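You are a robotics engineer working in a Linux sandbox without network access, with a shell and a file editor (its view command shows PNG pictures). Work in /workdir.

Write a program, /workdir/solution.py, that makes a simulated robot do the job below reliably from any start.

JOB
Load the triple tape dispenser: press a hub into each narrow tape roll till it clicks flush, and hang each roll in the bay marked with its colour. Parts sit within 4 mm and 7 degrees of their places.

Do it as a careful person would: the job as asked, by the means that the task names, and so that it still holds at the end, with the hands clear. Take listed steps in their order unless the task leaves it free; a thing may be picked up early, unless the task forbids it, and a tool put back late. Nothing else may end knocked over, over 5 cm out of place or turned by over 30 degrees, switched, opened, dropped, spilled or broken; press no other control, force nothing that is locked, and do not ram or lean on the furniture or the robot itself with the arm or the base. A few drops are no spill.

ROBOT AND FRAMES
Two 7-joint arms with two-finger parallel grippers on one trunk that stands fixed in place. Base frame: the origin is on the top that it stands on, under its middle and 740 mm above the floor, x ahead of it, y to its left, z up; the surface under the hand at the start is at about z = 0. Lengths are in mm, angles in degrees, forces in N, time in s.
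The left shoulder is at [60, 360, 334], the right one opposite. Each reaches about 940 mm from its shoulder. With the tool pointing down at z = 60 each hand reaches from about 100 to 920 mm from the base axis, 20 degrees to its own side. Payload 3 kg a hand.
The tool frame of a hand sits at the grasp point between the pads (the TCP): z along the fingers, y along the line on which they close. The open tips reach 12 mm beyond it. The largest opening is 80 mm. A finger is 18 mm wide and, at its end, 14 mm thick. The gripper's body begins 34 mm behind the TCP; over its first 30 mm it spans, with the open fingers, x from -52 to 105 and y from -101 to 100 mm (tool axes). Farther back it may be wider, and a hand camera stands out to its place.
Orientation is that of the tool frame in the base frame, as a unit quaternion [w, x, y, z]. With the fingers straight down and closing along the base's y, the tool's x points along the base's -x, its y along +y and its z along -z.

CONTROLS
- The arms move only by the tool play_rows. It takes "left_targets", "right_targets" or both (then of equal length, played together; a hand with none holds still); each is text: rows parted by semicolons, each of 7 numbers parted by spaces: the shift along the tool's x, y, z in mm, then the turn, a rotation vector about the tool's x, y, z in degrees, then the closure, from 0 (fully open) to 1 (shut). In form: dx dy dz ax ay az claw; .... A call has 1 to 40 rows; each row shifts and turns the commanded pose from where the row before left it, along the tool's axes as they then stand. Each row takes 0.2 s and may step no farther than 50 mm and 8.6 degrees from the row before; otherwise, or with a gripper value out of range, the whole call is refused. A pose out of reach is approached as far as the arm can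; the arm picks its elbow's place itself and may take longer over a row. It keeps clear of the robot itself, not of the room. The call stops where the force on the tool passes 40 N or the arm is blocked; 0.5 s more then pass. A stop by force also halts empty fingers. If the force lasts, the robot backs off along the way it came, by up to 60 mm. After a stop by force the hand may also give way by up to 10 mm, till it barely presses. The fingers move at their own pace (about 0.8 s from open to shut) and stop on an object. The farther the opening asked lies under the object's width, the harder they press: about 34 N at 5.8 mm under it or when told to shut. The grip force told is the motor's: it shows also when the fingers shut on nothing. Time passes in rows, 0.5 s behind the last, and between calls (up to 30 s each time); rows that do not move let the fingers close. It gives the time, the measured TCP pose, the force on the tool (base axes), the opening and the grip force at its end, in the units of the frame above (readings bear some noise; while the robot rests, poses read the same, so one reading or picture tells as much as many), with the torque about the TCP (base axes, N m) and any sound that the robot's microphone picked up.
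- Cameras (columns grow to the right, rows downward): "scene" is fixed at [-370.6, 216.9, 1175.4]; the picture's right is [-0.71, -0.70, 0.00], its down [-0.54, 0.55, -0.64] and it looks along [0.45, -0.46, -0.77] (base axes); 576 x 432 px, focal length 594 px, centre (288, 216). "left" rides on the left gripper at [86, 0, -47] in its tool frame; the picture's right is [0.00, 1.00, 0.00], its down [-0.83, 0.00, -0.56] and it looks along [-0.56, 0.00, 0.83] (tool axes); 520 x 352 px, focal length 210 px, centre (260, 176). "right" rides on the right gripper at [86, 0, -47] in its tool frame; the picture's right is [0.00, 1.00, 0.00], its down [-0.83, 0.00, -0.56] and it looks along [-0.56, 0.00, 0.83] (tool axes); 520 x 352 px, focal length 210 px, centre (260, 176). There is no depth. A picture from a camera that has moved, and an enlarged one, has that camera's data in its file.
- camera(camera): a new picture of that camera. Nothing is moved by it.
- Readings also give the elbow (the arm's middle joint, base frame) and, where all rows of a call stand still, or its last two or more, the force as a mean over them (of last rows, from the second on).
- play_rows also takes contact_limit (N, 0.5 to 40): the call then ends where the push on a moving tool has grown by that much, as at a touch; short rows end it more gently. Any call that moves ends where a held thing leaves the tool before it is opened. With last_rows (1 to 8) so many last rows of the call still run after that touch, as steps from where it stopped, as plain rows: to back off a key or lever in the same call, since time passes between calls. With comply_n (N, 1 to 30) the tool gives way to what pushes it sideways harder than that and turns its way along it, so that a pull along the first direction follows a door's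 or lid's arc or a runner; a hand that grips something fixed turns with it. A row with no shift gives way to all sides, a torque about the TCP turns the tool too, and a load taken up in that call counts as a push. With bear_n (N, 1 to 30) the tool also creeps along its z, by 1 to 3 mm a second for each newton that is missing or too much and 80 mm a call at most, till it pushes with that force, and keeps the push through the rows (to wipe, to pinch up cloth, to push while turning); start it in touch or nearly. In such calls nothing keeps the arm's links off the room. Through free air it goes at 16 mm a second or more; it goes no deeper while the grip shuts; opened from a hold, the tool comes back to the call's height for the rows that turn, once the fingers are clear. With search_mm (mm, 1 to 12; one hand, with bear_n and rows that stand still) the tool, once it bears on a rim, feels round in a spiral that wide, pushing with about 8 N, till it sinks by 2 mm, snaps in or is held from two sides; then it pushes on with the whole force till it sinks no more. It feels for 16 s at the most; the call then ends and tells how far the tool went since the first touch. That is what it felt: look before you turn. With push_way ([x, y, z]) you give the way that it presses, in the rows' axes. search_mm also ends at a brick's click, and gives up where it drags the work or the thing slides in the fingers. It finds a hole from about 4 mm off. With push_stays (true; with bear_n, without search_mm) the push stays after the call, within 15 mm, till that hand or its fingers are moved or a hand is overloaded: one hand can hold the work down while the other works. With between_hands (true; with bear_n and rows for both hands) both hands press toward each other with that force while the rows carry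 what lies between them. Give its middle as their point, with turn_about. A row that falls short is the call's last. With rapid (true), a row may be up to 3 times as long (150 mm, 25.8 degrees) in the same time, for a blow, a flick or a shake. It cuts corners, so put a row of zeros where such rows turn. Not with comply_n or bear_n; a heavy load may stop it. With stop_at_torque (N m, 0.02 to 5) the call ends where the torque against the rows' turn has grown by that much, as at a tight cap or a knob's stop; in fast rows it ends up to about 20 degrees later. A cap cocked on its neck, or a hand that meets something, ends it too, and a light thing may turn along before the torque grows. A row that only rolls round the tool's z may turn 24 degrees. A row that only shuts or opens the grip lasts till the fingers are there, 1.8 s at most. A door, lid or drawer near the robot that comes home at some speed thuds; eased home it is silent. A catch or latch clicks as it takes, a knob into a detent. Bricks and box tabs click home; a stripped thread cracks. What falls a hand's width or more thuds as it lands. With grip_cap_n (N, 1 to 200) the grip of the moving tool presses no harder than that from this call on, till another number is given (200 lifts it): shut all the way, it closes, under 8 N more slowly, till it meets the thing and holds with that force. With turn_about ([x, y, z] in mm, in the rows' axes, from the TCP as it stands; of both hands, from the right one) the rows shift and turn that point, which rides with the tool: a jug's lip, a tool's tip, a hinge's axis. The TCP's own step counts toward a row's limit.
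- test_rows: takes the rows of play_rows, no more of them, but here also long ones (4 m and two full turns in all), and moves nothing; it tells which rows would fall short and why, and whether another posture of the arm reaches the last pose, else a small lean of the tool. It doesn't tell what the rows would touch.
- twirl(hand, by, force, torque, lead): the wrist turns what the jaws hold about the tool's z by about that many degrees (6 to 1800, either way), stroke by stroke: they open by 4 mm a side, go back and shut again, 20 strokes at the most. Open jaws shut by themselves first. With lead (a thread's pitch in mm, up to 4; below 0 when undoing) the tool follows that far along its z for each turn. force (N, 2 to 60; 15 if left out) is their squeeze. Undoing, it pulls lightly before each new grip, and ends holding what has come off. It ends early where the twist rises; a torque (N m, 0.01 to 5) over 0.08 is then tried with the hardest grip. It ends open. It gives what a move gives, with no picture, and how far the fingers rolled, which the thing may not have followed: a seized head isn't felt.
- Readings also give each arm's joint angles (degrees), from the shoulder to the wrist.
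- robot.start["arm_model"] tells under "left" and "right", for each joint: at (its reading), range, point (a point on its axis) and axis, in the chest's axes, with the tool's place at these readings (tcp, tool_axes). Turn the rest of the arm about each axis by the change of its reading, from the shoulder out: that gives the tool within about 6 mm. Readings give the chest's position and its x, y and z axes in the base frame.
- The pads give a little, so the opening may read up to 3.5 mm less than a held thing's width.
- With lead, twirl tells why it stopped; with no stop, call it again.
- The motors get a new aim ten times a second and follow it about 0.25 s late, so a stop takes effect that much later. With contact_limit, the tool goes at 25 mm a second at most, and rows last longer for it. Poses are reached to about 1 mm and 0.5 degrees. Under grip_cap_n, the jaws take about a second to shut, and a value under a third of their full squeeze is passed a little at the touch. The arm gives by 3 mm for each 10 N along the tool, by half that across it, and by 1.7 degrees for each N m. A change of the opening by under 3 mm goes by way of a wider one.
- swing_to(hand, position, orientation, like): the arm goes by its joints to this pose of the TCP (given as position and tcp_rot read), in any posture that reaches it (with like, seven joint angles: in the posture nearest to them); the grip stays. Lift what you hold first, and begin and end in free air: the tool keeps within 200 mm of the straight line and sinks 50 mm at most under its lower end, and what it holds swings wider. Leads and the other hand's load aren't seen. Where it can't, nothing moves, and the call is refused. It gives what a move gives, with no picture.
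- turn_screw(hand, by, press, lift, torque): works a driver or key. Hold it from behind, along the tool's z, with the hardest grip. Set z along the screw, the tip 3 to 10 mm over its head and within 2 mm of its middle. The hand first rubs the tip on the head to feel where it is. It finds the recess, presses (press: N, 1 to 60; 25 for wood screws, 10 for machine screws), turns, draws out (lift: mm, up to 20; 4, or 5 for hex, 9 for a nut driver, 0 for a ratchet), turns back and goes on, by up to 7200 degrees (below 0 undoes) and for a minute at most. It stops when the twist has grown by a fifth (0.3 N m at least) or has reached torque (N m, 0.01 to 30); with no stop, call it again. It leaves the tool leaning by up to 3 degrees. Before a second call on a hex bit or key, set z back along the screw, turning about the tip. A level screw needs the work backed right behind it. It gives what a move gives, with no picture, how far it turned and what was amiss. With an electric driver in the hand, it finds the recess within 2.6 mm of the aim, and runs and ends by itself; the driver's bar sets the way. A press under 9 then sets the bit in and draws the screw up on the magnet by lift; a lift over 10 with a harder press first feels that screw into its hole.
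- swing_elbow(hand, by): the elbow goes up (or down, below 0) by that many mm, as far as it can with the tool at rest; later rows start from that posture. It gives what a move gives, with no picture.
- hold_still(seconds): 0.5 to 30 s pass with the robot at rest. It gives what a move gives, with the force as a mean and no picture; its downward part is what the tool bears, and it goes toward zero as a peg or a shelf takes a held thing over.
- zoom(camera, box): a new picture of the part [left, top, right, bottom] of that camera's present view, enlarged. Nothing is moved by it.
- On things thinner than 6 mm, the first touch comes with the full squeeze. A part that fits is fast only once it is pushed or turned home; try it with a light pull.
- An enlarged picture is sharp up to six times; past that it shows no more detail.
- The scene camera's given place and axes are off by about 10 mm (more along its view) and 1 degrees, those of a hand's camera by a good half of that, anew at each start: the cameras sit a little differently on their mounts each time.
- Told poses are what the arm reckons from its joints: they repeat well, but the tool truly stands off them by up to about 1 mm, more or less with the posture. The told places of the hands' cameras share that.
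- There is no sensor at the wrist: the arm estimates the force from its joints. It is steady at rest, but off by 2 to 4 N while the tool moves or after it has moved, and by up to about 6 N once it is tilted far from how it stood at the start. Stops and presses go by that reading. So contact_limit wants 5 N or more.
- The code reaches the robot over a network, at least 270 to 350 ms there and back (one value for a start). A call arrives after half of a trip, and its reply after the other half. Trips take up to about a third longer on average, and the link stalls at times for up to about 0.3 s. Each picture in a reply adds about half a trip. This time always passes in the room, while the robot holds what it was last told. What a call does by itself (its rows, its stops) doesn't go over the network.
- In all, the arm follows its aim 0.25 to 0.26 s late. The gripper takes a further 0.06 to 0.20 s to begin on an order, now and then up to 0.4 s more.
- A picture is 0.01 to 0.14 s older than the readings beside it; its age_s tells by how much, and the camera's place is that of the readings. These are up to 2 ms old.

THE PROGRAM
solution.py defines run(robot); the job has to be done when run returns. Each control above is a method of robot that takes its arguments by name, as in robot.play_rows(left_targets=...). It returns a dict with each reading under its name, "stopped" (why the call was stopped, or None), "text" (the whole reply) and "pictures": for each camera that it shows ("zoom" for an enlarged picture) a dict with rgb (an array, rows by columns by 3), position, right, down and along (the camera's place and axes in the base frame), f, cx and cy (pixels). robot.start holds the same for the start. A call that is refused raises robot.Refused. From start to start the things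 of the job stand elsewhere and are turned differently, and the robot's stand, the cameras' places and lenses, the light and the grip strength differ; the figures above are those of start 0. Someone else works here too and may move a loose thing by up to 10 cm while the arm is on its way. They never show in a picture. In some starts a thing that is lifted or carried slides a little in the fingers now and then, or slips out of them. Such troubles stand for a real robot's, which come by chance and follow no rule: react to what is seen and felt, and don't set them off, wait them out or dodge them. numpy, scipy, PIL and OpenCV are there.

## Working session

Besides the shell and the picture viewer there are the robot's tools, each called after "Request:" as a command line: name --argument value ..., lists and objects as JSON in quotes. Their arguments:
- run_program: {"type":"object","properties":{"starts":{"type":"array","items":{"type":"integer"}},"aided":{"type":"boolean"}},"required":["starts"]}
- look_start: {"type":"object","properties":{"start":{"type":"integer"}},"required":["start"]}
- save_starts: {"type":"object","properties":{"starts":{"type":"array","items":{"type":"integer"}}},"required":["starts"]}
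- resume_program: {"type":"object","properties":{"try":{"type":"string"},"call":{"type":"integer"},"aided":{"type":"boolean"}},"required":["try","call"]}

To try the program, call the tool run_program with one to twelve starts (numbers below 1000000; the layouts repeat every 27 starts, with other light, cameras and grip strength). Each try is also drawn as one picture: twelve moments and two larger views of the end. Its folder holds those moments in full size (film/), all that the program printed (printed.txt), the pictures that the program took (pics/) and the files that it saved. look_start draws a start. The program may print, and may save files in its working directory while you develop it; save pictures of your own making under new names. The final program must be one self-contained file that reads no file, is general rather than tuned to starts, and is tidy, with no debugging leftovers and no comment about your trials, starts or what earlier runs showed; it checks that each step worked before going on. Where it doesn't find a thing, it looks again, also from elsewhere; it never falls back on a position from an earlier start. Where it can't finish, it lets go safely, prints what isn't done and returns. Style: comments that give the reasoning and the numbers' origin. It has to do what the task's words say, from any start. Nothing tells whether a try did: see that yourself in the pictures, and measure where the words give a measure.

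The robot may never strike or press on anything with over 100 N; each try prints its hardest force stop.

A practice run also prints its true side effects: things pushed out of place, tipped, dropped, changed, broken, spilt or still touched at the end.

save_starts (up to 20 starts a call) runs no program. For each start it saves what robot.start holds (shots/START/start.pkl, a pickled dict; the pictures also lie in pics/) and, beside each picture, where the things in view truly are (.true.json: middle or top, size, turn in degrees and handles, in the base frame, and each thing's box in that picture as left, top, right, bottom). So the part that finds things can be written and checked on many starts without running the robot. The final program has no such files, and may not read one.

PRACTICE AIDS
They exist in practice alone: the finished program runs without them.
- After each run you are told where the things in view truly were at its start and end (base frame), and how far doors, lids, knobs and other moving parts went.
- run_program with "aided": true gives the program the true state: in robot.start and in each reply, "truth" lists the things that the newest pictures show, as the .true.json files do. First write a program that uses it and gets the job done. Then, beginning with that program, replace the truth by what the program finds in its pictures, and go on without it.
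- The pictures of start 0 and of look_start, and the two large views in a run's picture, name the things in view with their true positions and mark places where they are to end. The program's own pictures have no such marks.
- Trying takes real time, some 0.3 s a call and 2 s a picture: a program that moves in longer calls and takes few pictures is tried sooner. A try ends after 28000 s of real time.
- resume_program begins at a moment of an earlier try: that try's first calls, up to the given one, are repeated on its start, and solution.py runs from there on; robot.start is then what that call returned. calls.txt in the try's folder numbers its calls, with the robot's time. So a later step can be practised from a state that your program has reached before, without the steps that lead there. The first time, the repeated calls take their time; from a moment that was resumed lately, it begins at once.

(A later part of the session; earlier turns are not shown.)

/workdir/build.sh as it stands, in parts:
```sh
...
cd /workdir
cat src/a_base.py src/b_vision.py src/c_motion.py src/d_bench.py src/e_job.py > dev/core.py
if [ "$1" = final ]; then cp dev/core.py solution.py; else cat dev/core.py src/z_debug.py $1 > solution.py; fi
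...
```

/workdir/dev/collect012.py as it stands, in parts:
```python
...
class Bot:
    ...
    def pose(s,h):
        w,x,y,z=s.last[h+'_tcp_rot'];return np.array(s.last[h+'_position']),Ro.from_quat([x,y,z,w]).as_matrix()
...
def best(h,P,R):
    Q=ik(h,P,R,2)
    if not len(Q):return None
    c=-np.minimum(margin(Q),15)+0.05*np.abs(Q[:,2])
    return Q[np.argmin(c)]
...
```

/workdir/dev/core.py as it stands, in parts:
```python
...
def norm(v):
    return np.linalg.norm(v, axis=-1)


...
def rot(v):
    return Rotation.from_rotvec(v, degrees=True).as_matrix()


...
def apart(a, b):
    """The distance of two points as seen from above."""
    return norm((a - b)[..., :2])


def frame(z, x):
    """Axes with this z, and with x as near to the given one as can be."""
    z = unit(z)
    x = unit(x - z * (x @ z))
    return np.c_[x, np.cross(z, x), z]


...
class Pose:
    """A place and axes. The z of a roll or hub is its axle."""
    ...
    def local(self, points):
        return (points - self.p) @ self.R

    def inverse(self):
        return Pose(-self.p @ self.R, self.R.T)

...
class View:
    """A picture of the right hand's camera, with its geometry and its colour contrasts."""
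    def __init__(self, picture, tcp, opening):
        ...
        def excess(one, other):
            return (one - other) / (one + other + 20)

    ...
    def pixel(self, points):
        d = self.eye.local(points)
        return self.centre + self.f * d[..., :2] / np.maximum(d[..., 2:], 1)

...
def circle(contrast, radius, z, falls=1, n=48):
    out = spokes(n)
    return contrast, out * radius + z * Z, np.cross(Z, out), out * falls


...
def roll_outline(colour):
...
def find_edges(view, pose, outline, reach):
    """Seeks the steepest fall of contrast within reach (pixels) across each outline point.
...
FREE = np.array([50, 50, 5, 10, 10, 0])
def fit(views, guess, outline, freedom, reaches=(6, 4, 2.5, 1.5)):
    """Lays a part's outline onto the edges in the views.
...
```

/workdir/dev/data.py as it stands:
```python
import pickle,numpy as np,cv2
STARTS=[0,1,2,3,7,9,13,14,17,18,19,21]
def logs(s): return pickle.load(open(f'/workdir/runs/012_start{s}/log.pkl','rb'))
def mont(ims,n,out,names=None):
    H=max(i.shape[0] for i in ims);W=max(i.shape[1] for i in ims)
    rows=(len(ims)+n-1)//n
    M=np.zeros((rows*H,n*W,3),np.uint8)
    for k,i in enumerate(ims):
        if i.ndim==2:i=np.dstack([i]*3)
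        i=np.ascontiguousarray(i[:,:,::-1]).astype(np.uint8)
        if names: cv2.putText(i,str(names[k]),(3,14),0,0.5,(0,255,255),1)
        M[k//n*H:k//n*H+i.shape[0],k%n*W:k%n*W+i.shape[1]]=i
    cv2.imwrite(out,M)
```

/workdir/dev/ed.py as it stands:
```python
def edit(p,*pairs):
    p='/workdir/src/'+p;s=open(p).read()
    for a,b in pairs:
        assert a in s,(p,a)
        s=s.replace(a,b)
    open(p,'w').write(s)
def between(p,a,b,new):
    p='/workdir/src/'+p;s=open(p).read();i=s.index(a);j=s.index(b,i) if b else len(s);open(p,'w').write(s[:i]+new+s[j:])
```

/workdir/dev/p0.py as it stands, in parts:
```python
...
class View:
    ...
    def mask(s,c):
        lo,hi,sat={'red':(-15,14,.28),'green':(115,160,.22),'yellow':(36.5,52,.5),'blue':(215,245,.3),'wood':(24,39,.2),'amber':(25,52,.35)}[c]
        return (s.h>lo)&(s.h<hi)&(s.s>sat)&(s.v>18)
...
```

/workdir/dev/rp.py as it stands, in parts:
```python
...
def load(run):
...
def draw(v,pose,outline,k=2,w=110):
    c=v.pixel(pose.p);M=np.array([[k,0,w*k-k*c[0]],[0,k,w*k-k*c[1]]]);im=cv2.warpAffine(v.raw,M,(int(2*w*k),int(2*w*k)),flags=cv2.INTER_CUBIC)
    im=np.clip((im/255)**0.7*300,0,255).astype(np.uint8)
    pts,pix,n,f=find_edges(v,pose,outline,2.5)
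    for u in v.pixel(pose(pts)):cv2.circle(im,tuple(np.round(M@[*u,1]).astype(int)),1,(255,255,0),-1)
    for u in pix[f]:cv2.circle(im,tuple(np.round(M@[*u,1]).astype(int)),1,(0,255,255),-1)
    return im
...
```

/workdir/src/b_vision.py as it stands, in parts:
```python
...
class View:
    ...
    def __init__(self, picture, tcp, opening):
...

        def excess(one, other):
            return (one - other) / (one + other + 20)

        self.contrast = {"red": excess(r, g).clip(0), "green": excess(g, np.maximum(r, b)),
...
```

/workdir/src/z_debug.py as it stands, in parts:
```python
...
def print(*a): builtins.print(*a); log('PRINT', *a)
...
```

View /tmp/a.png

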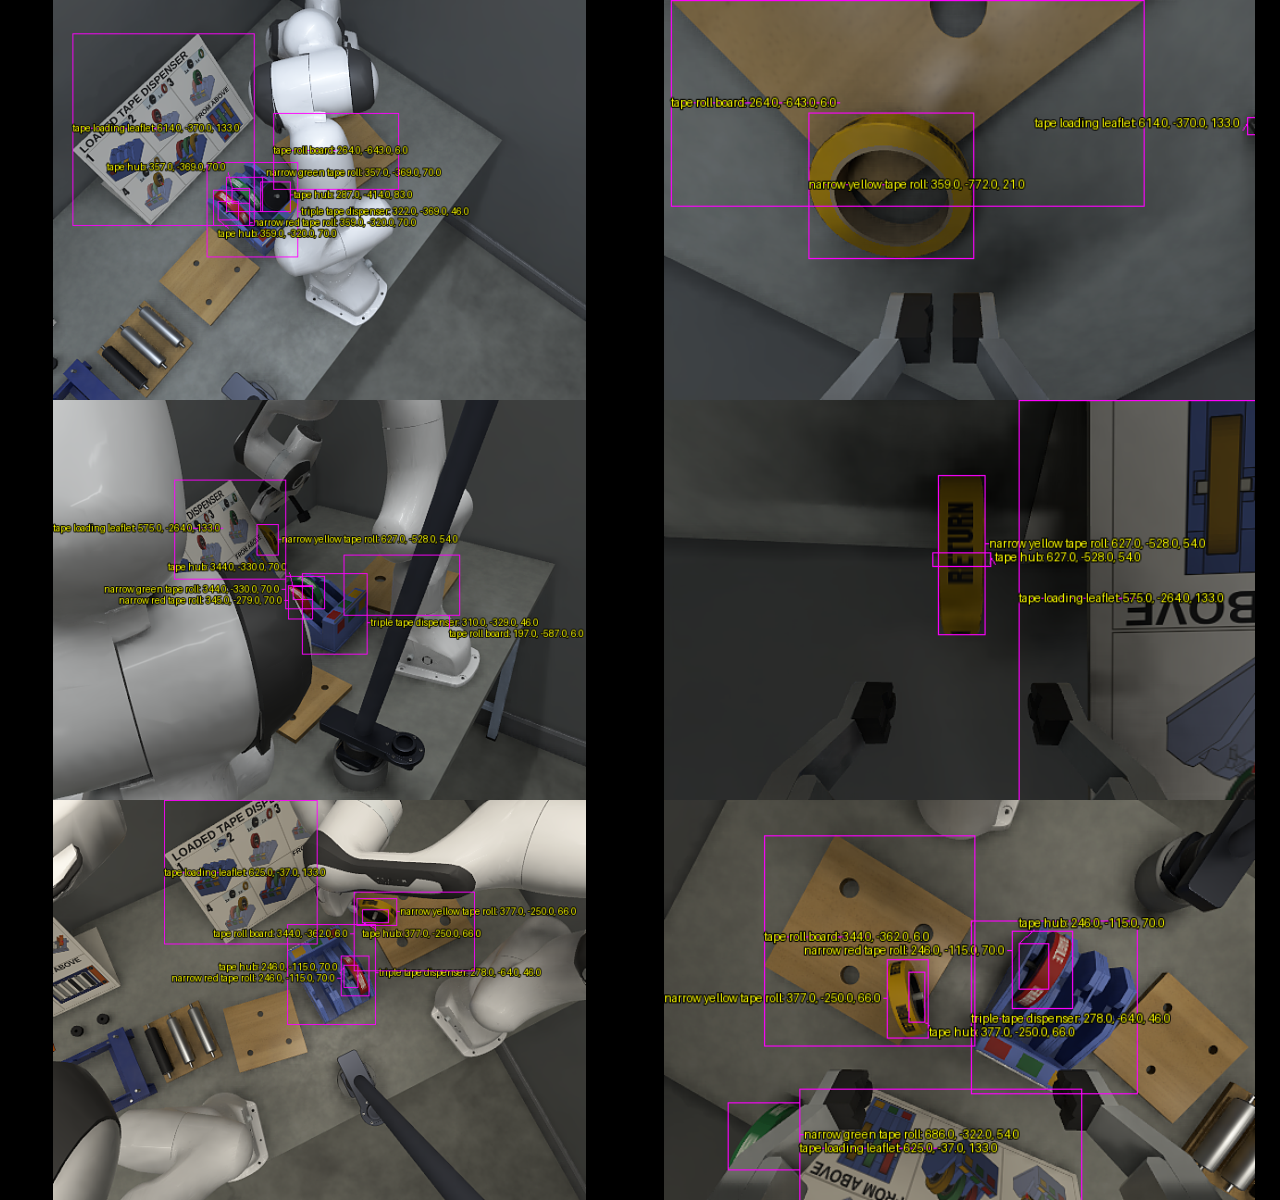

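```bash
cd /workdir; sh() { awk -v a="$2" -v b="$3" '/^   [0-9]+ /{c=$1} c>=a&&c<=b' runs/028_start$1/log.txt | sed 's/  */ /g' | cut -c1-${4:-200}; }; echo 106; sh 106 289 297 330| grep -v TRUE; sh 106 309 314 330; echo 95; sh 95 232 243| grep -v "fit hanging"; echo 237; sh 237 247 260 | grep -v "fit hanging"; echo 81; sh 81 342 362 | grep "search\|TRUE narrow green" | head -24
```

```text
106
 289 go play r t636.0 cpu2.8 [440.3, -339.7, 320.9] F [-1, 1, 0] op 79.9 q [14, -9, -10, 128, -1, 91, 1] 
 290 camera
> gather {}
 fit hanging 7 outline [P[351.2 84.1 70.6]t89.7,0.94]
 fit hanging 7 outline [P[352.9 32.4 69.3]t89.9,0.64]
> search the yellow roll [V,V,V,V,V,V,V]
 fit search 3 outline [P[ 358.5 -292.1 39.3]t56.4,0.04]
 fit search 3 outline [P[410.7 -68.7 52.6]t63.9,0.87]
 fit search 2 outline [P[269.3 428.4 9.1]t87.5,0.33]
 fit search 2 outline [P[269.4 399.7 54. ]t90.0,0.15]
< search the yellow roll = P[410.7 -68.7 52.6]t63.9 grip None
< gather = [] grip None
< survey = None grip None
 BENCH [red[351.2 84.1 70.6]t89.7,green[352.9 32.4 69.3]t89.9,yellow[410.7 -68.7 52.6]t63.9] P[318.9 31.2 -0. ]t0.0 P[ 335.1 -232.1 0. ]t0.0 {'yellow', 'red', 'green'}
> grasp yellow[410.7 -68.7 52.6]t63.9 P[ 0. 0. 51.3]t90.0
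 291 jaws play r t640.8 cpu3.2 [440.4, -339.6, 320.9] F [-1, 1, 0] op 49.8 q [14, -9, -10, 128, -1, 91, 1] 
 292 go play r t645.0 cpu0.2 [409.0, 5.3, 178.1] F [0, 0, -1] op 49.8 q [40, 38, 5, 88, 4, 107, 40] 
 293 camera
 fit find 1 outline [P[412.3 -70.1 51.7]t62.7,0.99]
 294 go play r t647.2 cpu0.2 [466.8, -14.9, 120.4] F [0, 1, 0] op 49.8 q [38, 50, 3, 77, 0, 108, 36] ['the right wrist leant on something, up to 10 N', 'stopped in row 3 (right hand): the arm was blocked; the commanded pose is now the measured one']
PRINT Setback: the right hand did not get there (stopped in row 3 (right hand): the arm was blocked; the commanded pose is now the measured one)
> let_go
 295 g hold r t649.0 cpu0.0 [466.4, -14.5, 120.8] F [1, 1, 0] op 49.8 q [38, 50, 3, 77, 0, 108, 36] 
 296 jaws play r t651.1 cpu0.0 [465.8, -13.5, 121.2] F [1, 0, -1] op 57.8 q [38, 50, 3, 77, 0, 108, 36] 
 297 go play r t652.5 cpu0.0 [475.0, -6.9, 165.4] F [0, 0, -2] op 57.8 q [38, 48, 3, 73, 0, 114, 36] 
< let_go = None grip None
> survey [] -20
 309 jaws play r t680.2 cpu2.5 [247.8, -137.7, 318.6] F [0, 2, 0] op 49.8 q [42, -25, 7, 144, 2, 91, -3] 
 310 go play r t683.1 cpu0.1 [407.4, 6.6, 176.8] F [0, 1, -1] op 49.8 q [39, 39, 7, 88, 3, 107, 41] 
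 311 camera
 fit find 1 outline [P[411.8 -69.1 53.1]t62.8,0.94]
 312 go play r t685.2 cpu0.2 [477.0, -18.4, 111.4] F [0, 1, -1] op 49.8 q [36, 52, 4, 75, -1, 108, 36] ['the right wrist leant on something, up to 4 N']
 313 camera
 fit grasp 2 outline [P[411.4 -69.1 53.3]t62.8,0.93]
 fit grasp 1 outline [P[411.1 -69.4 53. ]t62.7,0.91]
 314 feel play r t688.8 cpu0.1 [444.1, -43.4, 82.8] F [0, 1, -1] op 49.8 q [36, 47, 4, 89, -1, 99, 37] 
95
 232 go play r t500.9 cpu2.6 [441.5, -425.8, 317.0] F [0, 0, -1] op 80.0 q [1, -8, -10, 127, -1, 90, 1] 
 233 camera
> gather {}
> search the red roll [V,V,V,V,V,V,V]
 fit search 3 outline [P[ 655.8 -328.6 52.2]t89.8,0.76]
 fit search 3 outline [P[ 654.8 -328.9 54. ]t90.0,0.78]
 fit search 2 outline [P[ 614.5 -307. 21.6]t55.0,0.10]
 fit search 3 outline [P[512.1 36.9 9.4]t87.2,0.00]
 fit search 3 outline [P[491.4 31.7 54. ]t90.0,0.00]
< search the red roll = P[ 654.8 -328.9 54. ]t90.0 grip None
< gather = [] grip None
< survey = None grip None
 BENCH [red[ 654.8 -328.9 54. ]t90.0,green[ 305.5 -390.4 24. ]t0.0,yellow[ 295.3 -251.6 24. ]t0.0] P[303.3 -56. 0. ]t0.0 P[ 362.8 -315.8 0. ]t0.0 {'red', 'green', 'yellow'}
> grasp red[ 654.8 -328.9 54. ]t90.0 P[ 0. 0. 51.3]t90.0
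 234 jaws play r t506.1 cpu3.2 [441.9, -425.3, 316.9] F [1, -2, -1] op 49.9 q [1, -8, -10, 127, -1, 90, 1] 
 235 go play r t508.9 cpu0.1 [655.1, -428.1, 240.1] F [0, -1, 1] op 49.9 q [2, 14, -9, 114, 3, 52, 10] 
 236 camera
 fit find 1 outline [P[ 655.7 -329.3 54.3]t89.5,0.88]
 fit find 1 outline [P[ 655.8 -329.3 54. ]t90.0,0.88]
 237 go play r t511.3 cpu0.2 [658.9, -330.7, 167.8] F [1, -5, 23] op 49.9 q [9, 21, -6, 117, 8, 42, 15] 
PRINT Setback: the right hand did not get there (None)
> let_go
 238 g hold r t513.2 cpu0.0 [658.7, -330.4, 167.4] F [1, -4, 23] op 49.9 q [8, 21, -6, 117, 8, 42, 15] 
 239 jaws play r t514.5 cpu0.0 [659.1, -330.3, 167.4] F [0, -4, 22] op 58.0 q [8, 21, -6, 117, 8, 42, 15] 
< let_go = None grip None
> survey [] -20
 240 go play r t519.2 cpu0.1 [315.7, -71.7, 301.4] F [1, -1, 0] op 58.0 q [33, -5, 16, 127, 0, 91, 0] 
PRINT Setback: the right hand did not get there (None)
> let_go
 241 g hold r t521.1 cpu0.0 [315.8, -72.0, 301.0] F [1, -1, 0] op 58.0 q [33, -5, 16, 127, 0, 91, 0] 
 242 jaws play r t522.3 cpu0.0 [315.8, -72.0, 300.9] F [1, -1, 0] op 65.8 q [33, -5, 16, 127, 0, 91, 0] 
< let_go = None grip None
> survey [] 0
 243 go play r t523.4 cpu0.0 [339.0, -57.5, 320.1] F [1, 0, -1] op 65.8 q [32, -4, 15, 122, 1, 92, -1] 
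237
 247 camera
 fit grasp 2 outline [P[ 148. -766.4 66.9]t89.5,0.91]
 fit grasp 2 outline [P[ 147.8 -766.9 66. ]t90.0,0.96]
 fit grasp 1 outline [P[ 147.8 -766.9 66.8]t90.0,1.00]
 248 feel play r t543.9 cpu0.2 [147.6, -766.4, 117.1] F [1, 0, 0] op 50.0 q [-93, 4, 15, 153, -3, 23, -31] 
 249 jaws play r t545.3 cpu0.0 [147.6, -766.3, 117.3] F [0, 0, 0] op 23.8 q [-93, 4, 15, 153, -3, 23, -31] 
< grasp green[ 147.8 -766.9 66. ]t90.0 = None grip P[-0.7 -0.2 51.3]t89.9
 250 go play r t547.2 cpu0.0 [147.8, -766.2, 167.0] F [0, 0, -2] op 23.8 q [-92, -5, 15, 153, 2, 32, -34] 
> hang green[ 147.8 -766.9 66. ]t90.0
 251 go play r t550.9 cpu0.2 [320.1, -687.5, 260.2] F [0, -2, 0] op 23.8 q [-81, -14, 30, 142, 2, 60, -30] 
 252 travel swin r t553.5 cpu0.0 [320.3, -687.5, 260.9] F [1, -2, -1] op 23.8 q [-51, -12, 1, 141, -5, 60, -24] 
 253 go play r t555.6 cpu0.0 [441.4, -536.4, 261.1] F [-1, 0, -1] op 23.8 q [-37, -6, 15, 134, -6, 71, -18] 
 254 camera
 TRUE narrow green tape roll [424.0, -536.0, 213.0] 178.0 90
 TRUE tape hub [424.0, -536.0, 213.0] -2.0 90
 255 go play r t559.8 cpu0.2 [295.0, -430.3, 229.0] F [0, -2, 0] op 23.8 q [-30, -36, 18, 166, 5, 69, -19] 
 256 camera
 TRUE narrow green tape roll [277.0, -430.0, 180.0] 179.0 90
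 TRUE tape hub [277.0, -430.0, 180.0] -1.0 90
> check_grip V
 fit check_grip 1 outline [P[ 277.6 -430.7 196.8]t89.9,0.26]
PRINT Setback: the green roll does not sit in the hand as it should
> let_go
 257 g hold r t562.4 cpu0.1 [294.4, -430.8, 228.4] F [0, -3, 0] op 23.8 q [-30, -36, 18, 166, 5, 69, -19] 
 258 go play r t567.4 cpu0.3 [145.8, -765.4, 166.9] F [2, -1, -2] op 23.8 q [-62, -5, -16, 153, -4, 32, -30] 
 259 feel play r t570.5 cpu0.0 [147.8, -766.1, 117.4] F [1, 0, 0] op 23.8 q [-61, 3, -16, 153, 2, 24, -34] 
 260 jaws play r t571.7 cpu0.0 [147.7, -766.1, 117.4] F [1, 0, 2] op 31.0 q [-61, 3, -16, 153, 2, 24, -34] 
81
 TRUE narrow green tape roll [180.0, -740.0, 65.0] -45.0 90
> search the green roll [V,V,V,V]
 fit search 2 outline [P[ 36. -781.2 30.5]t41.2,0.00]
 fit search 2 outline [P[ 213.1 -668.9 7.2]t88.7,0.00]
 fit search 2 outline [P[ 226.3 -657.4 54. ]t90.0,0.00]
 fit search 1 outline [P[ 132.5 -808.2 30.8]t32.3,0.00]
< search the green roll = None grip None
> search the yellow roll [V,V,V,V]
 fit search 3 outline [P[ 164.2 -754.6 0.6]t22.9,0.30]
 fit search 2 outline [P[ 50.9 -537. 11.6]t0.7,0.90]
 fit search 2 outline [P[ 50.9 -536.8 12. ]t0.0,0.89]
 fit search 3 outline [P[ 339.1 -708.1 60.1]t66.5,0.31]
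< search the yellow roll = P[ 50.9 -536.8 12. ]t0.0 grip None
> search a hub [V,V,V,V]
 fit search 3 hub_outline [P[ 165.4 -746. 40.2]t63.5,0.40]
 fit search 3 hub_outline [P[333.5 151.3 -5.5]t71.9,0.39]
 fit search 3 hub_outline [P[ 283.4 -401.7 92.2]t44.2,0.75]
< search a hub = P[ 283.4 -401.7 92.2]t44.2 grip None
> search the green roll [V,V,V,V,V]
 fit search 2 outline [P[ 170.3 -748.9 59.5]t79.9,0.42]
 fit search 1 outline [P[ 108. -844.2 30.5]t41.2,0.00]
 fit search 2 outline [P[ 184.1 -692.7 35.6]t81.6,0.19]
< search the green roll = None grip None
> search a hub [V,V,V,V,V]
```

```bash
cd /workdir; cat > /tmp/t.py <<'E'
import sys,glob;sys.path.insert(0,'/workdir/dev')
from rp import *
ims=[]
R,view=load('028_start237');V=[view(256)]
R,view=load('028_start81');I=[i for i in range(342,356) if R[i][0]=='camera'];print(I);V+=[view(I[1]),view(I[0])]
for v in V:
    g=lambda a:np.dstack([a]*3).clip(0,255)
    ims+=[np.clip((v.raw/255)**.75*290,0,255),g(v.contrast['green']*900+60),g(v.mask['green']*255)]
mont(ims,3,'/tmp/a.png',range(9))
E
python /tmp/t.py; grep -h "fit check_grip" runs/02[378]*/log.txt | sed 's/.*\(hub_outline\| outline\).*t\([0-9]*\)\.[0-9],\(.*\)\]/\1 \2 \3/' | awk '{k=$1 ($2>70?"E":"F"); b=int($3*10); h[k" "b]++} END{for(x in h)print x,h[x]}' | sort -k1,1 -k2n | tr '\n' ';'
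```

```text
[348, 350, 352, 354]
hub_outlineF 4 1;hub_outlineF 6 14;hub_outlineF 7 23;hub_outlineF 8 87;hub_outlineF 9 82;hub_outlineF 10 5;outlineE 2 1;outlineE 3 2;outlineE 4 2;outlineE 5 2;outlineE 6 3;outlineE 7 21;outlineE 8 75;outlineE 9 113;outlineE 10 6;outlineF 1 1;outlineF 3 1;outlineF 5 2;outlineF 6 1;outlineF 7 24;outlineF 8 78;outlineF 9 57;outlineF 10 2;
```

View /tmp/a.png

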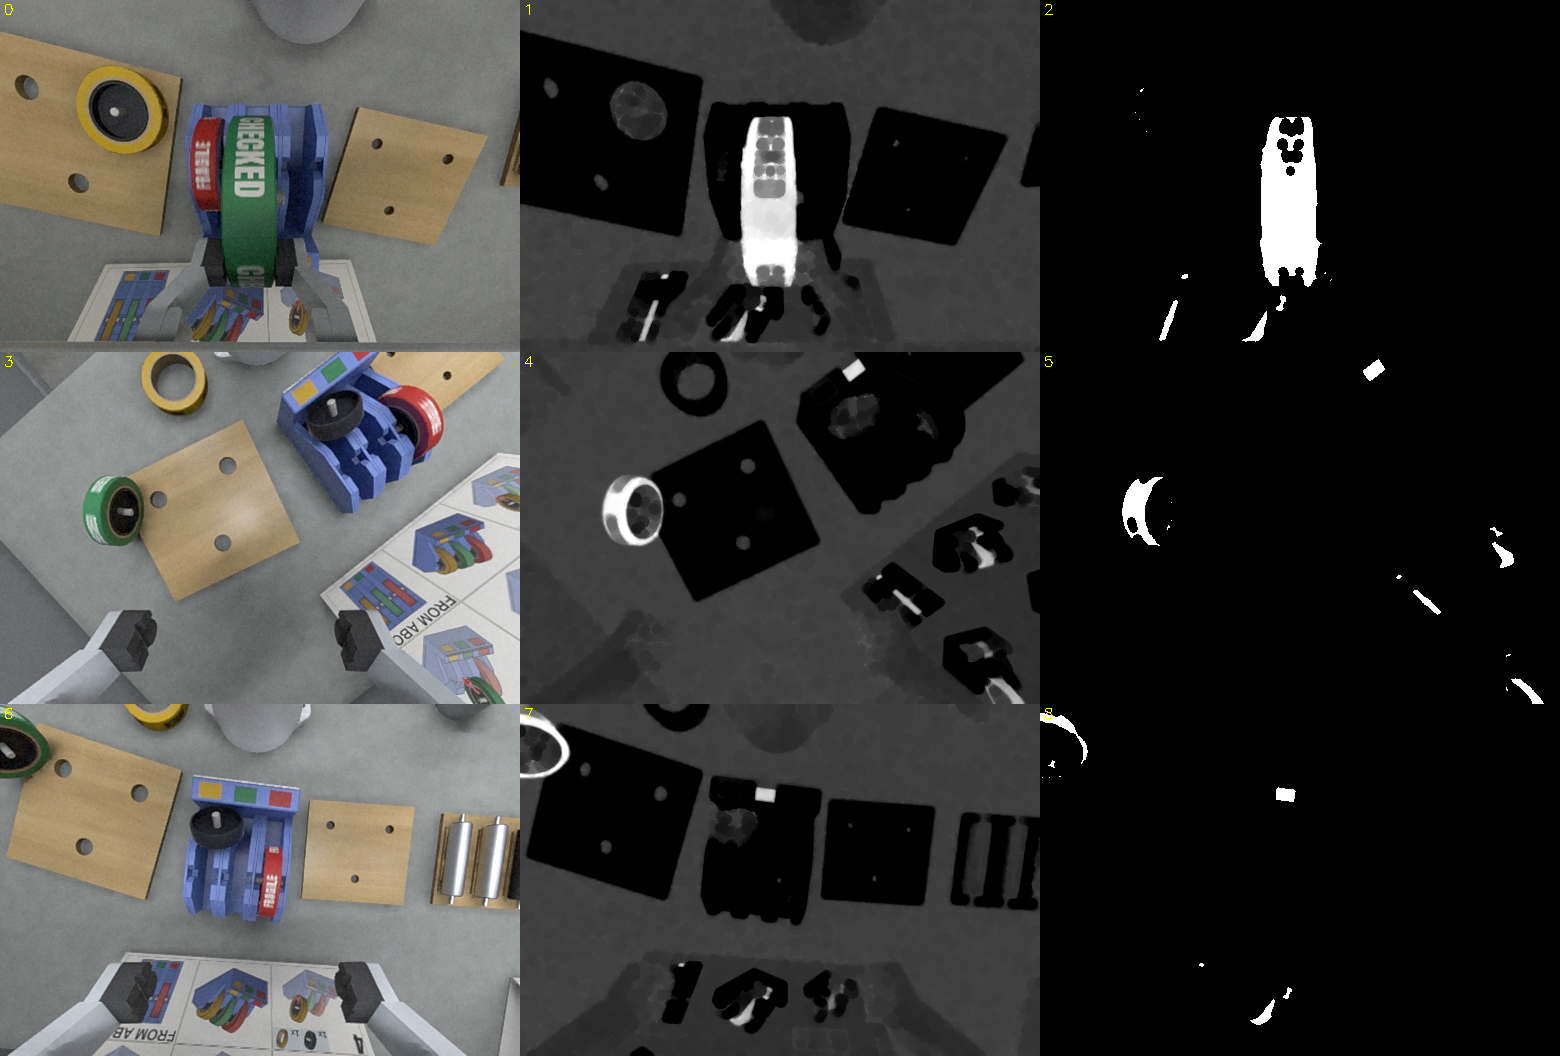

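```bash
cd /workdir; cat > /tmp/t.py <<'E'
import sys,glob;sys.path.insert(0,'/workdir/dev')
from rp import *
R,view=load('028_start237');v=view(256)
guess=v.tool@Pose([-0.7,-0.2,51.3],frame(Y,Z));o=roll_outline('green');closing=np.array([0,0,1.])
ims=[]
def dr(pose,reach):
    k=3;c=np.array([250,190]);w=np.array([50,100]);M=np.array([[k,0,w[0]*k-k*c[0]],[0,k,w[1]*k-k*c[1]]],float);im=cv2.warpAffine(v.raw,M,tuple(2*w*k),flags=cv2.INTER_CUBIC)
    pts,pix,n,f=find_edges(v,pose,o,reach)
    for u in v.pixel(pose(pts)):cv2.circle(im,tuple(np.round(M@[*u,1]).astype(int)),2,(255,255,0),-1)
    for u in pix[f]:cv2.circle(im,tuple(np.round(M@[*u,1]).astype(int)),2,(0,255,255),-1)
    return im
rs=(14,8,5,3,2);p=guess
for i in range(5):
    ims.append(dr(p,rs[i]));p,s=fit([v],guess,o,np.r_[10-8*closing,0.5+10*closing],rs[:i+1]);print((v.tool.inverse()@p).p,s)
mont(ims,5,'/tmp/a.png',range(5))
E
python /tmp/t.py
```

```text
[ 1.2  0.6 47.2] 0.75
[ 2.6  1.  45.4] 0.7818181818181819
[ 2.6  0.9 46.1] 0.6140350877192983
[ 6.7  0.5 34.8] 0.5614035087719298
[ 6.1 -0.  34.9] 0.2631578947368421
```

View /tmp/a.png

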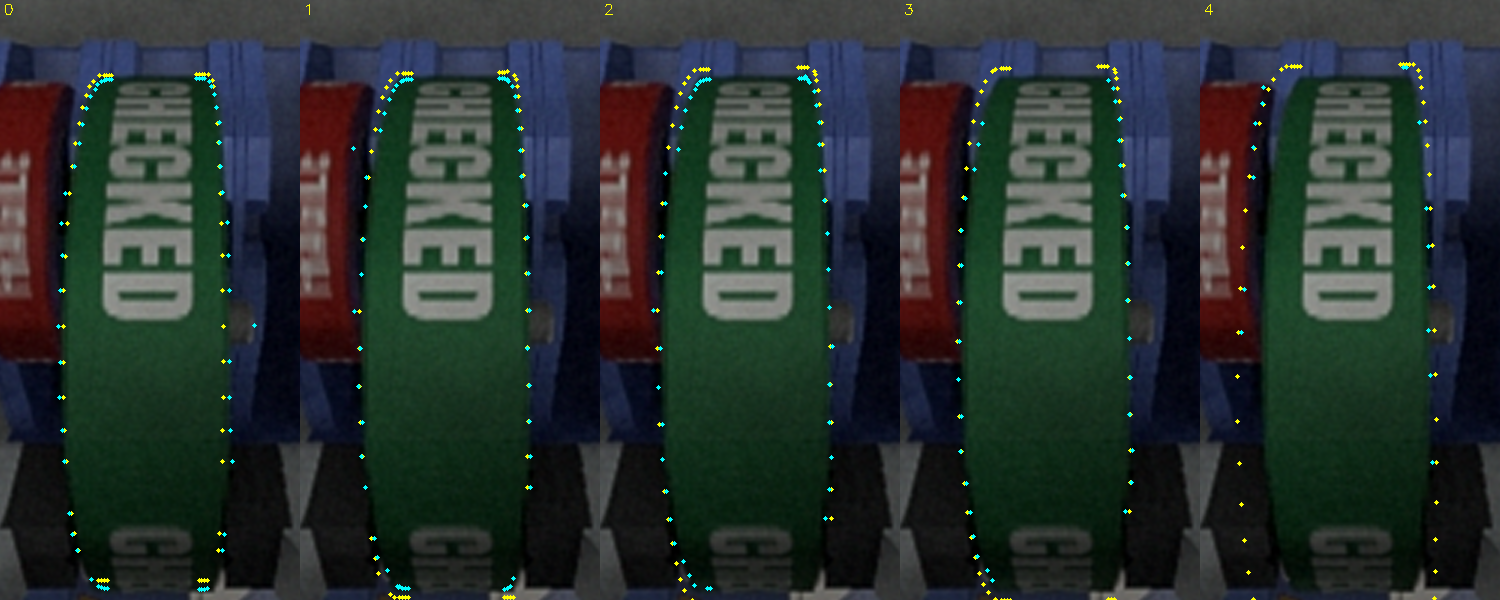

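```bash
cd /workdir; cat > dev/mkroll.py <<'E'
import sys,glob;sys.path.insert(0,'/workdir/dev')
from rp import *
rng=np.random.default_rng(0);D=[]
for d in sorted(glob.glob('/workdir/runs/02[1258]_*')):
    run=d.split('/')[-1]
    try:R,view=load(run)
    except Exception as e:continue
    cand=collections.defaultdict(list);last=None
    for i,(n,k,r) in enumerate(R):
        if isinstance(r,dict) and 'right_position' in r:last=r
        if n!='camera' or i<25:continue
        for t in r.get('truth') or []:
            if not t['name'].startswith('narrow'):continue
            c=np.array(t['centre']);dist=norm(c-last['right_position']);op=last['right_opening']
            if 22<op<26 and dist<62 and t['tilt']>85 and t['tilt']<95:kind='heldE'
            elif op>27 and dist<170 and t['tilt'] in (0,180) and c[2]==24 and apart(c,np.array(last['right_position']))<70:kind='flat'
            elif op>45 and dist<210 and t['tilt']==90 and c[2] in(66,54):kind='stand'
            elif 14<op<19 and dist<55 and t['tilt']<3:kind='heldF'
            else:continue
            cand[kind].append((i,t,last))
    for kind,L in cand.items():
        for j in rng.permutation(len(L))[:10 if kind=='heldE' else 4]:
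            i,t,last=L[j];v=view(i);D.append(dict(run=run,i=i,kind=kind,t=t,pic=R[i][2]['pictures']['right'],eye=(v.eye.p,v.eye.R),tool=(v.tool.p,v.tool.R),op=v.opening))
pickle.dump(D,open('/workdir/dev/rolls.pkl','wb'));print(collections.Counter(d['kind'] for d in D))
E
export OMP_NUM_THREADS=1 OPENBLAS_NUM_THREADS=1; time python dev/mkroll.py
cat > dev/t_con.py <<'E'
import sys,glob;sys.path.insert(0,'/workdir/dev')
from rp import *
import types
from multiprocessing import Pool
np.set_printoptions(precision=2)
D=pickle.load(open('/workdir/dev/rolls.pkl','rb'));src=open('/workdir/dev/core.py').read()
old='return (one - other) / (one + other + 20)'
VAR={'A':old,'B5':'return (one - other) / (cv2.dilate(one + other, np.ones((5,5))) + 20)','C60':'return 1.2*(one - other) / (one + other + 60)','C150':'return 1.6*(one - other) / (one + other + 150)'}
def one(name):
    m=types.ModuleType('m');exec(src.replace(old,VAR[name]),m.__dict__);out=collections.defaultdict(list)
    for d in D:
        t=d['t'];col=t['name'].split()[1]
        if col=='yellow' and name!='A':continue
        v=m.View(d['pic'],Pose(*d['tool']),d['op']);v.eye=Pose(*d['eye']);c=np.array(t['centre']);o=m.roll_outline(col);k=d['kind']
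        if k=='heldE':
            p,s=m.fit([v],v.tool@Pose([0,0,51.3],frame(Y,Z)),o,np.array([10,10,2,.5,.5,10.5]),(14,8,5,3,2));e=(p.p-c)@v.tool.R
        else:
            g=Pose(c+[1,-1,0],frame(rot((t['yaw']+90)*Z)[:,0],Z) if k=='stand' else np.eye(3));p,s=m.fit([v],g,o,FREE,(10,6,4,2.5,1.5));e=(p.p-c)@v.eye.R
        out[k,col].append([*e,s])
    txt=''
    for k in sorted(out):
        a=np.array(out[k]);txt+=f'{name} {k} n{len(a)} med {np.median(a[:,:3],0)} p90 {np.percentile(abs(a[:,:3]),90,0)} max {abs(a[:,:3]).max(0).round(1)} sup {np.percentile(a[:,3],[0,5,50])}\n'
    return txt
print('\n'.join(Pool(2).map(one,list(VAR))))
E
time python dev/t_con.py
```

```text
Counter({'heldE': 253, 'flat': 166, 'stand': 160, 'heldF': 114})
A ('flat', 'green') n42 med [-0.13  0.64 -0.2 ] p90 [0.66 1.23 1.26] max [1.1 1.6 2.4] sup [0.91 0.92 0.98]
A ('flat', 'red') n90 med [ 0.06  0.46 -0.74] p90 [0.76 1.14 1.55] max [1.3 2.7 2.2] sup [0.53 0.83 0.93]
A ('flat', 'yellow') n34 med [-0.04  0.57 -0.47] p90 [0.69 1.2  1.17] max [1.6 2.7 1.7] sup [0.74 0.81 0.91]
A ('heldE', 'green') n85 med [-0.1  -0.19 -0.56] p90 [1.3  1.11 1.59] max [3.3 1.6 6. ] sup [0.   0.7  0.84]
A ('heldE', 'red') n85 med [ 0.18 -0.28 -0.86] p90 [1.43 1.08 2.01] max [ 4.9  1.8 11.7] sup [0.59 0.68 0.86]
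A ('heldE', 'yellow') n83 med [-0.05  0.11 -0.82] p90 [0.94 1.18 1.55] max [1.6 1.6 2. ] sup [0.76 0.79 0.88]
A ('heldF', 'green') n41 med [ 0.11  0.5  -0.22] p90 [0.67 1.13 1.42] max [1.3 1.6 2.3] sup [0.62 0.76 0.89]
A ('heldF', 'red') n42 med [ 0.09  0.56 -0.4 ] p90 [0.67 1.1  1.19] max [1.1 1.7 4. ] sup [0.55 0.69 0.85]
A ('heldF', 'yellow') n31 med [0.27 0.97 0.18] p90 [0.97 1.65 1.74] max [1.4 1.9 2.4] sup [0.67 0.71 0.8 ]
A ('stand', 'green') n55 med [-0.33  0.09  0.97] p90 [1.35 1.26 2.71] max [2.  1.6 4.6] sup [0.73 0.79 0.9 ]
A ('stand', 'red') n65 med [ 0.29 -0.19  1.02] p90 [1.49 1.22 2.8 ] max [1.9 1.9 3.6] sup [0.78 0.81 0.89]
A ('stand', 'yellow') n40 med [0.3  0.05 0.95] p90 [1.02 1.   2.46] max [1.7 1.9 4.2] sup [0.85 0.88 0.98]

B5 ('flat', 'green') n42 med [-0.06  0.66 -0.04] p90 [0.58 1.24 1.03] max [1.1 1.7 2.1] sup [0.8  0.9  0.98]
B5 ('flat', 'red') n90 med [0.12 0.56 0.  ] p90 [1.04 1.39 1.46] max [1.5 3.2 4. ] sup [0.35 0.52 0.71]
B5 ('heldE', 'green') n85 med [-0.13 -0.11  0.3 ] p90 [1.33 1.26 1.32] max [4.3 1.7 5.3] sup [0.46 0.66 0.77]
B5 ('heldE', 'red') n85 med [-0.91 -0.14  0.51] p90 [2.   1.25 1.77] max [ 6.4  2.  10. ] sup [0.51 0.61 0.73]
B5 ('heldF', 'green') n41 med [ 0.03  0.5  -0.17] p90 [0.88 1.19 1.83] max [1.7 2.1 2.9] sup [0.66 0.69 0.8 ]
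B5 ('heldF', 'red') n42 med [0.31 0.79 0.7 ] p90 [1.18 1.45 1.93] max [1.8 3.1 4.2] sup [0.39 0.54 0.73]
B5 ('stand', 'green') n55 med [ 0.07 -0.32  1.5 ] p90 [2.2  1.9  5.53] max [4.5 3.9 9.5] sup [0.6  0.65 0.77]
B5 ('stand', 'red') n65 med [ 0.28 -2.03 10.63] p90 [ 2.35  6.99 18.69] max [ 3.4 11.2 27.9] sup [0.62 0.64 0.77]

C60 ('flat', 'green') n42 med [-0.1   0.64 -0.15] p90 [0.64 1.22 1.17] max [1.1 1.6 2.3] sup [0.92 0.92 0.98]
C60 ('flat', 'red') n90 med [ 0.06  0.43 -0.7 ] p90 [0.73 1.16 1.58] max [1.2 2.7 2. ] sup [0.51 0.83 0.93]
C60 ('heldE', 'green') n85 med [-0.06 -0.17 -0.68] p90 [1.27 1.09 1.48] max [ 5.2  1.7 10.4] sup [0.41 0.74 0.86]
C60 ('heldE', 'red') n85 med [ 0.22 -0.16 -0.85] p90 [1.2  1.12 2.12] max [ 4.9  1.8 11.7] sup [0.57 0.8  0.89]
C60 ('heldF', 'green') n41 med [ 0.09  0.5  -0.31] p90 [0.69 1.15 1.35] max [1.3 1.5 2.1] sup [0.74 0.75 0.87]
C60 ('heldF', 'red') n42 med [ 0.07  0.6  -0.48] p90 [0.68 1.04 1.26] max [1.4 1.6 3.4] sup [0.53 0.72 0.83]
C60 ('stand', 'green') n55 med [-0.34  0.12  0.71] p90 [1.29 1.12 2.48] max [1.7 1.7 4.1] sup [0.76 0.78 0.93]
C60 ('stand', 'red') n65 med [ 0.3  -0.14  0.91] p90 [1.4  1.15 2.64] max [1.8 1.8 3.1] sup [0.82 0.85 0.94]

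C150 ('flat', 'green') n42 med [-0.09  0.66 -0.16] p90 [0.63 1.22 1.17] max [1.1 1.6 2.1] sup [0.9  0.92 0.98]
C150 ('flat', 'red') n90 med [ 0.08  0.44 -0.62] p90 [0.7  1.17 1.44] max [1.1 2.8 1.8] sup [0.51 0.85 0.94]
C150 ('heldE', 'green') n85 med [-0.05 -0.11 -0.72] p90 [1.38 1.07 1.39] max [3.7 1.9 5.9] sup [0.46 0.8  0.89]
C150 ('heldE', 'red') n85 med [ 0.14 -0.06 -0.79] p90 [0.96 1.08 2.03] max [ 5.   1.6 11.8] sup [0.5  0.84 0.91]
C150 ('heldF', 'green') n41 med [-0.01  0.44 -0.49] p90 [0.82 1.16 1.5 ] max [1.3 1.5 3. ] sup [0.61 0.7  0.83]
C150 ('heldF', 'red') n42 med [ 0.    0.59 -0.49] p90 [0.68 0.89 1.28] max [1.4 1.6 2.2] sup [0.57 0.7  0.83]
C150 ('stand', 'green') n55 med [-0.2   0.23  0.38] p90 [1.17 1.06 2.09] max [1.3 1.7 3.9] sup [0.77 0.83 0.96]
C150 ('stand', 'red') n65 med [ 0.35 -0.07  0.66] p90 [1.12 1.17 2.4 ] max [2.1 1.7 2.8] sup [0.85 0.89 0.97]

real	0m56.897s
user	0m49.020s
sys	0m2.943s

real	2m19.839s
user	4m8.617s
sys	0m1.159s
```

```bash
cd /workdir/dev; cat > /tmp/e.py <<'E'
import sys;sys.path.insert(0,'/workdir/dev')
from ed import *
edit('b_vision.py',('''        def excess(one, other):
            return (one - other) / (one + other + 20)
''','''        def excess(one, other):  # a pure ratio would let the colour bleed into deep shade
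            return 1.6 * (one - other) / (one + other + 150)
'''))
E
python /tmp/e.py; cd ..; ./build.sh; cat > dev/t_held.py <<'E'
import sys,glob;sys.path.insert(0,'/workdir/dev')
from rp import *
D=pickle.load(open('/workdir/dev/rolls.pkl','rb'));ims=[]
for d in D:
    if d['kind']!='heldE':continue
    t=d['t'];col=t['name'].split()[1];v=View(d['pic'],Pose(*d['tool']),d['op']);v.eye=Pose(*d['eye']);c=np.array(t['centre']);o=roll_outline(col);v.raw=d['pic']['rgb']
    p,s=fit([v],v.tool@Pose([0,0,51.3],frame(Y,Z)),o,np.array([10,10,2,.5,.5,10.5]),(14,8,5,3,2));e=(p.p-c)@v.tool.R
    if abs(e).max()>2.8 or s<0.7:print(d['run'],d['i'],col,e,round(s,2),v.tool.local(c),v.tool.local(v.eye.p));ims.append(draw(v,p,o,2,150)[:,200:400])
mont(ims[:8],8,'/tmp/a.png',range(8))
E
python dev/t_held.py
```

```text
1746 solution.py
022_start46 199 red [ 1.3  0.5 -3.1] 0.84 [ 2.6 -1.5 51.8] [ 87.2  -4.4 -45.3]
025_start55 193 red [ -5.    0.3 -11.8] 0.5 [ 0.9  0.2 61.9] [ 84.5   0.2 -58.1]
028_start237 182 red [ 0.5 -0.  -3.1] 0.84 [ 0.2  0.9 51.7] [ 94.4   5.7 -59.5]
028_start237 329 green [ 3.1  0.9 -4.4] 0.62 [-0.5 -0.3 51.3] [ 94.4   5.7 -59.5]
028_start237 359 green [ 2.5 -0.3 -4.6] 0.55 [ 0.5  0.3 50.9] [ 94.4   5.7 -59.5]
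028_start237 256 green [ 3.7 -0.6 -5.9] 0.46 [-0.3  0.3 51.6] [ 94.4   5.7 -59.5]
028_start237 170 red [ 0.8  0.1 -3.1] 0.93 [-0.1  1.  51.8] [ 94.4   5.7 -59.5]
```

View /tmp/a.png

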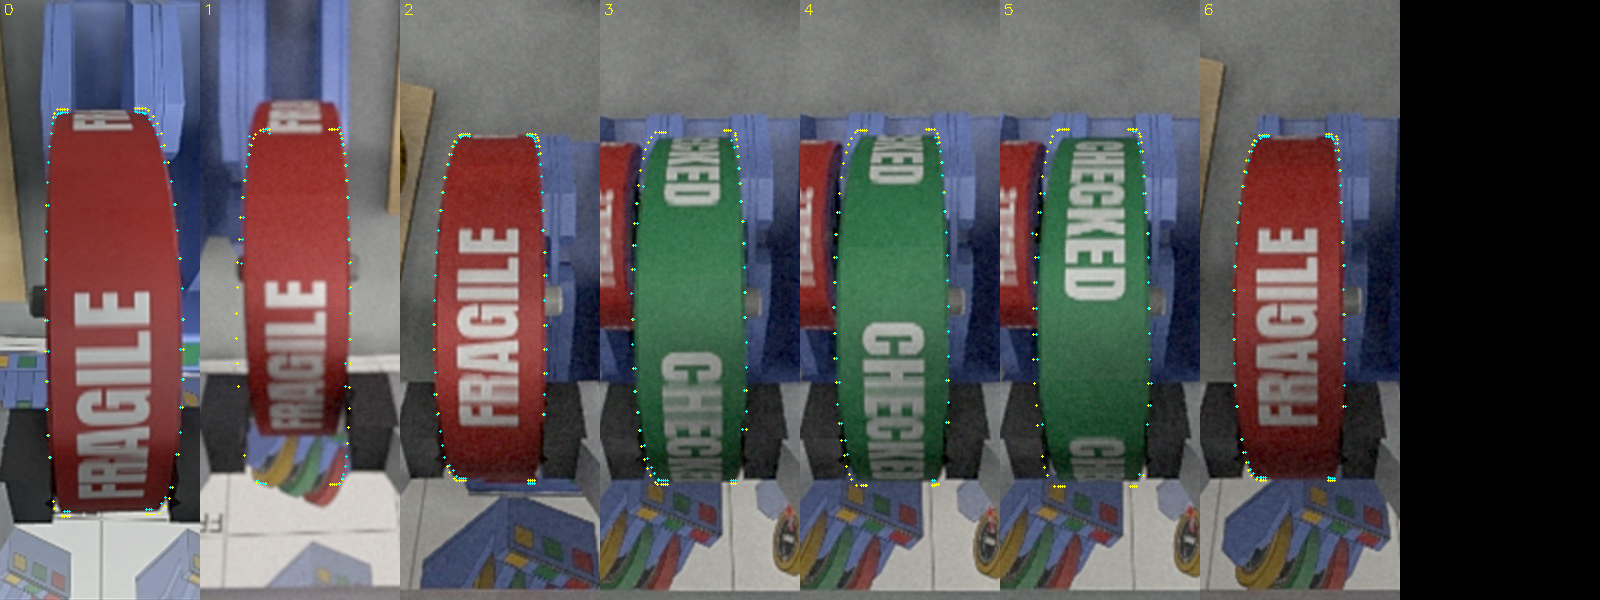

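```bash
cd /workdir; python - <<'E'
s=open('dev/t_con.py').read()
i=s.index("old=");j=s.index("def one")
s=s[:i]+'''old='"green": excess(g, np.maximum(r, b)),'
VAR={n:old[:-1]+f'.clip({c}),' for n,c in (('-.15',-.15),('-.07',-.07),('0',0))}
'''+s[j:]
s=s.replace("if col=='yellow' and name!='A'","if col!='green'")
open('dev/t_con.py','w').write(s)
E
export OMP_NUM_THREADS=1 OPENBLAS_NUM_THREADS=1; python dev/t_con.py
cat > /tmp/t.py <<'E'
import sys,glob,json;sys.path.insert(0,'/workdir/dev')
from rp import *
ims=[]
for run in ('028_start81','028_start83','028_start97','028_start100'):
    R,view=load(run);best=None
    for i,(n,k,r) in enumerate(R[:360]):
        if n!='camera':continue
        t=[t for t in r.get('truth') or [] if 'tape loading' in t['name']]
        if not t:continue
        t=t[0];P=Pose([*t['centre'][:2],0],rot((t['yaw']+90)*Z));p=r['pictures']['right'];E=Pose(p['position'],np.c_[p['right'],p['down'],p['along']])
        d=E.local(P(np.array([[-96+.5*z,y,z] for y in range(-210,211,60) for z in (0,60,130,200,265)])));u=d[:,:2]/d[:,2:].clip(1)*210;sc=(abs(u)<[255,150]).all(1).sum()
        if best is None or sc>best[0]:best=(sc,i,P)
    sc,i,P=best;v=view(i);print(run,i,sc)
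    s,y=np.mgrid[330:-30:-1.,240:-240:-1.]
    pts=P(np.dstack([-96+s*.454,y,s*.891]));px=np.float32(v.pixel(pts));im=cv2.remap(v.raw,px[...,0],px[...,1],cv2.INTER_LINEAR)
    cv2.rectangle(im,(30,33),(450,330),(255,0,255),1);ims.append(im)
mont(ims,2,'/tmp/a.png',range(4))
E
python /tmp/t.py
```

```text
-.15 ('flat', 'green') n42 med [-0.09  0.66 -0.16] p90 [0.63 1.22 1.17] max [1.1 1.6 2.1] sup [0.9  0.92 0.98]
-.15 ('heldE', 'green') n85 med [-0.02 -0.12 -0.82] p90 [1.4  1.06 1.53] max [5.  1.8 6.9] sup [0.51 0.77 0.88]
-.15 ('heldF', 'green') n41 med [-0.03  0.44 -0.49] p90 [0.82 1.15 1.5 ] max [1.3 1.5 2.4] sup [0.63 0.69 0.83]
-.15 ('stand', 'green') n55 med [-0.2   0.23  0.38] p90 [1.17 1.06 2.09] max [1.3 1.7 3.9] sup [0.77 0.83 0.96]

-.07 ('flat', 'green') n42 med [-0.09  0.66 -0.14] p90 [0.63 1.22 1.16] max [1.1 1.6 2.1] sup [0.9  0.92 0.98]
-.07 ('heldE', 'green') n85 med [-0.24 -0.12 -0.56] p90 [1.31 1.11 1.41] max [3.2 2.  4.7] sup [0.44 0.78 0.89]
-.07 ('heldF', 'green') n41 med [ 0.    0.44 -0.41] p90 [0.82 1.14 1.42] max [1.3 1.5 1.9] sup [0.65 0.7  0.83]
-.07 ('stand', 'green') n55 med [-0.22  0.23  0.35] p90 [1.15 1.11 2.08] max [1.3 1.7 3.9] sup [0.77 0.85 0.96]

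0 ('flat', 'green') n42 med [-0.11  0.71  0.12] p90 [0.67 1.26 1.04] max [1.1 1.7 1.7] sup [0.92 0.93 0.99]
0 ('heldE', 'green') n85 med [-0.43 -0.1  -0.36] p90 [1.44 1.17 1.55] max [2.4 1.8 3.7] sup [0.62 0.74 0.86]
0 ('heldF', 'green') n41 med [ 0.19  0.54 -0.19] p90 [0.91 1.16 1.42] max [1.3 1.6 2. ] sup [0.44 0.71 0.86]
0 ('stand', 'green') n55 med [-0.14  0.2   0.73] p90 [1.15 1.1  2.93] max [1.6 1.6 4.6] sup [0.65 0.83 0.95]

028_start81 12 24
028_start83 170 34
028_start97 12 26
028_start100 232 31
```

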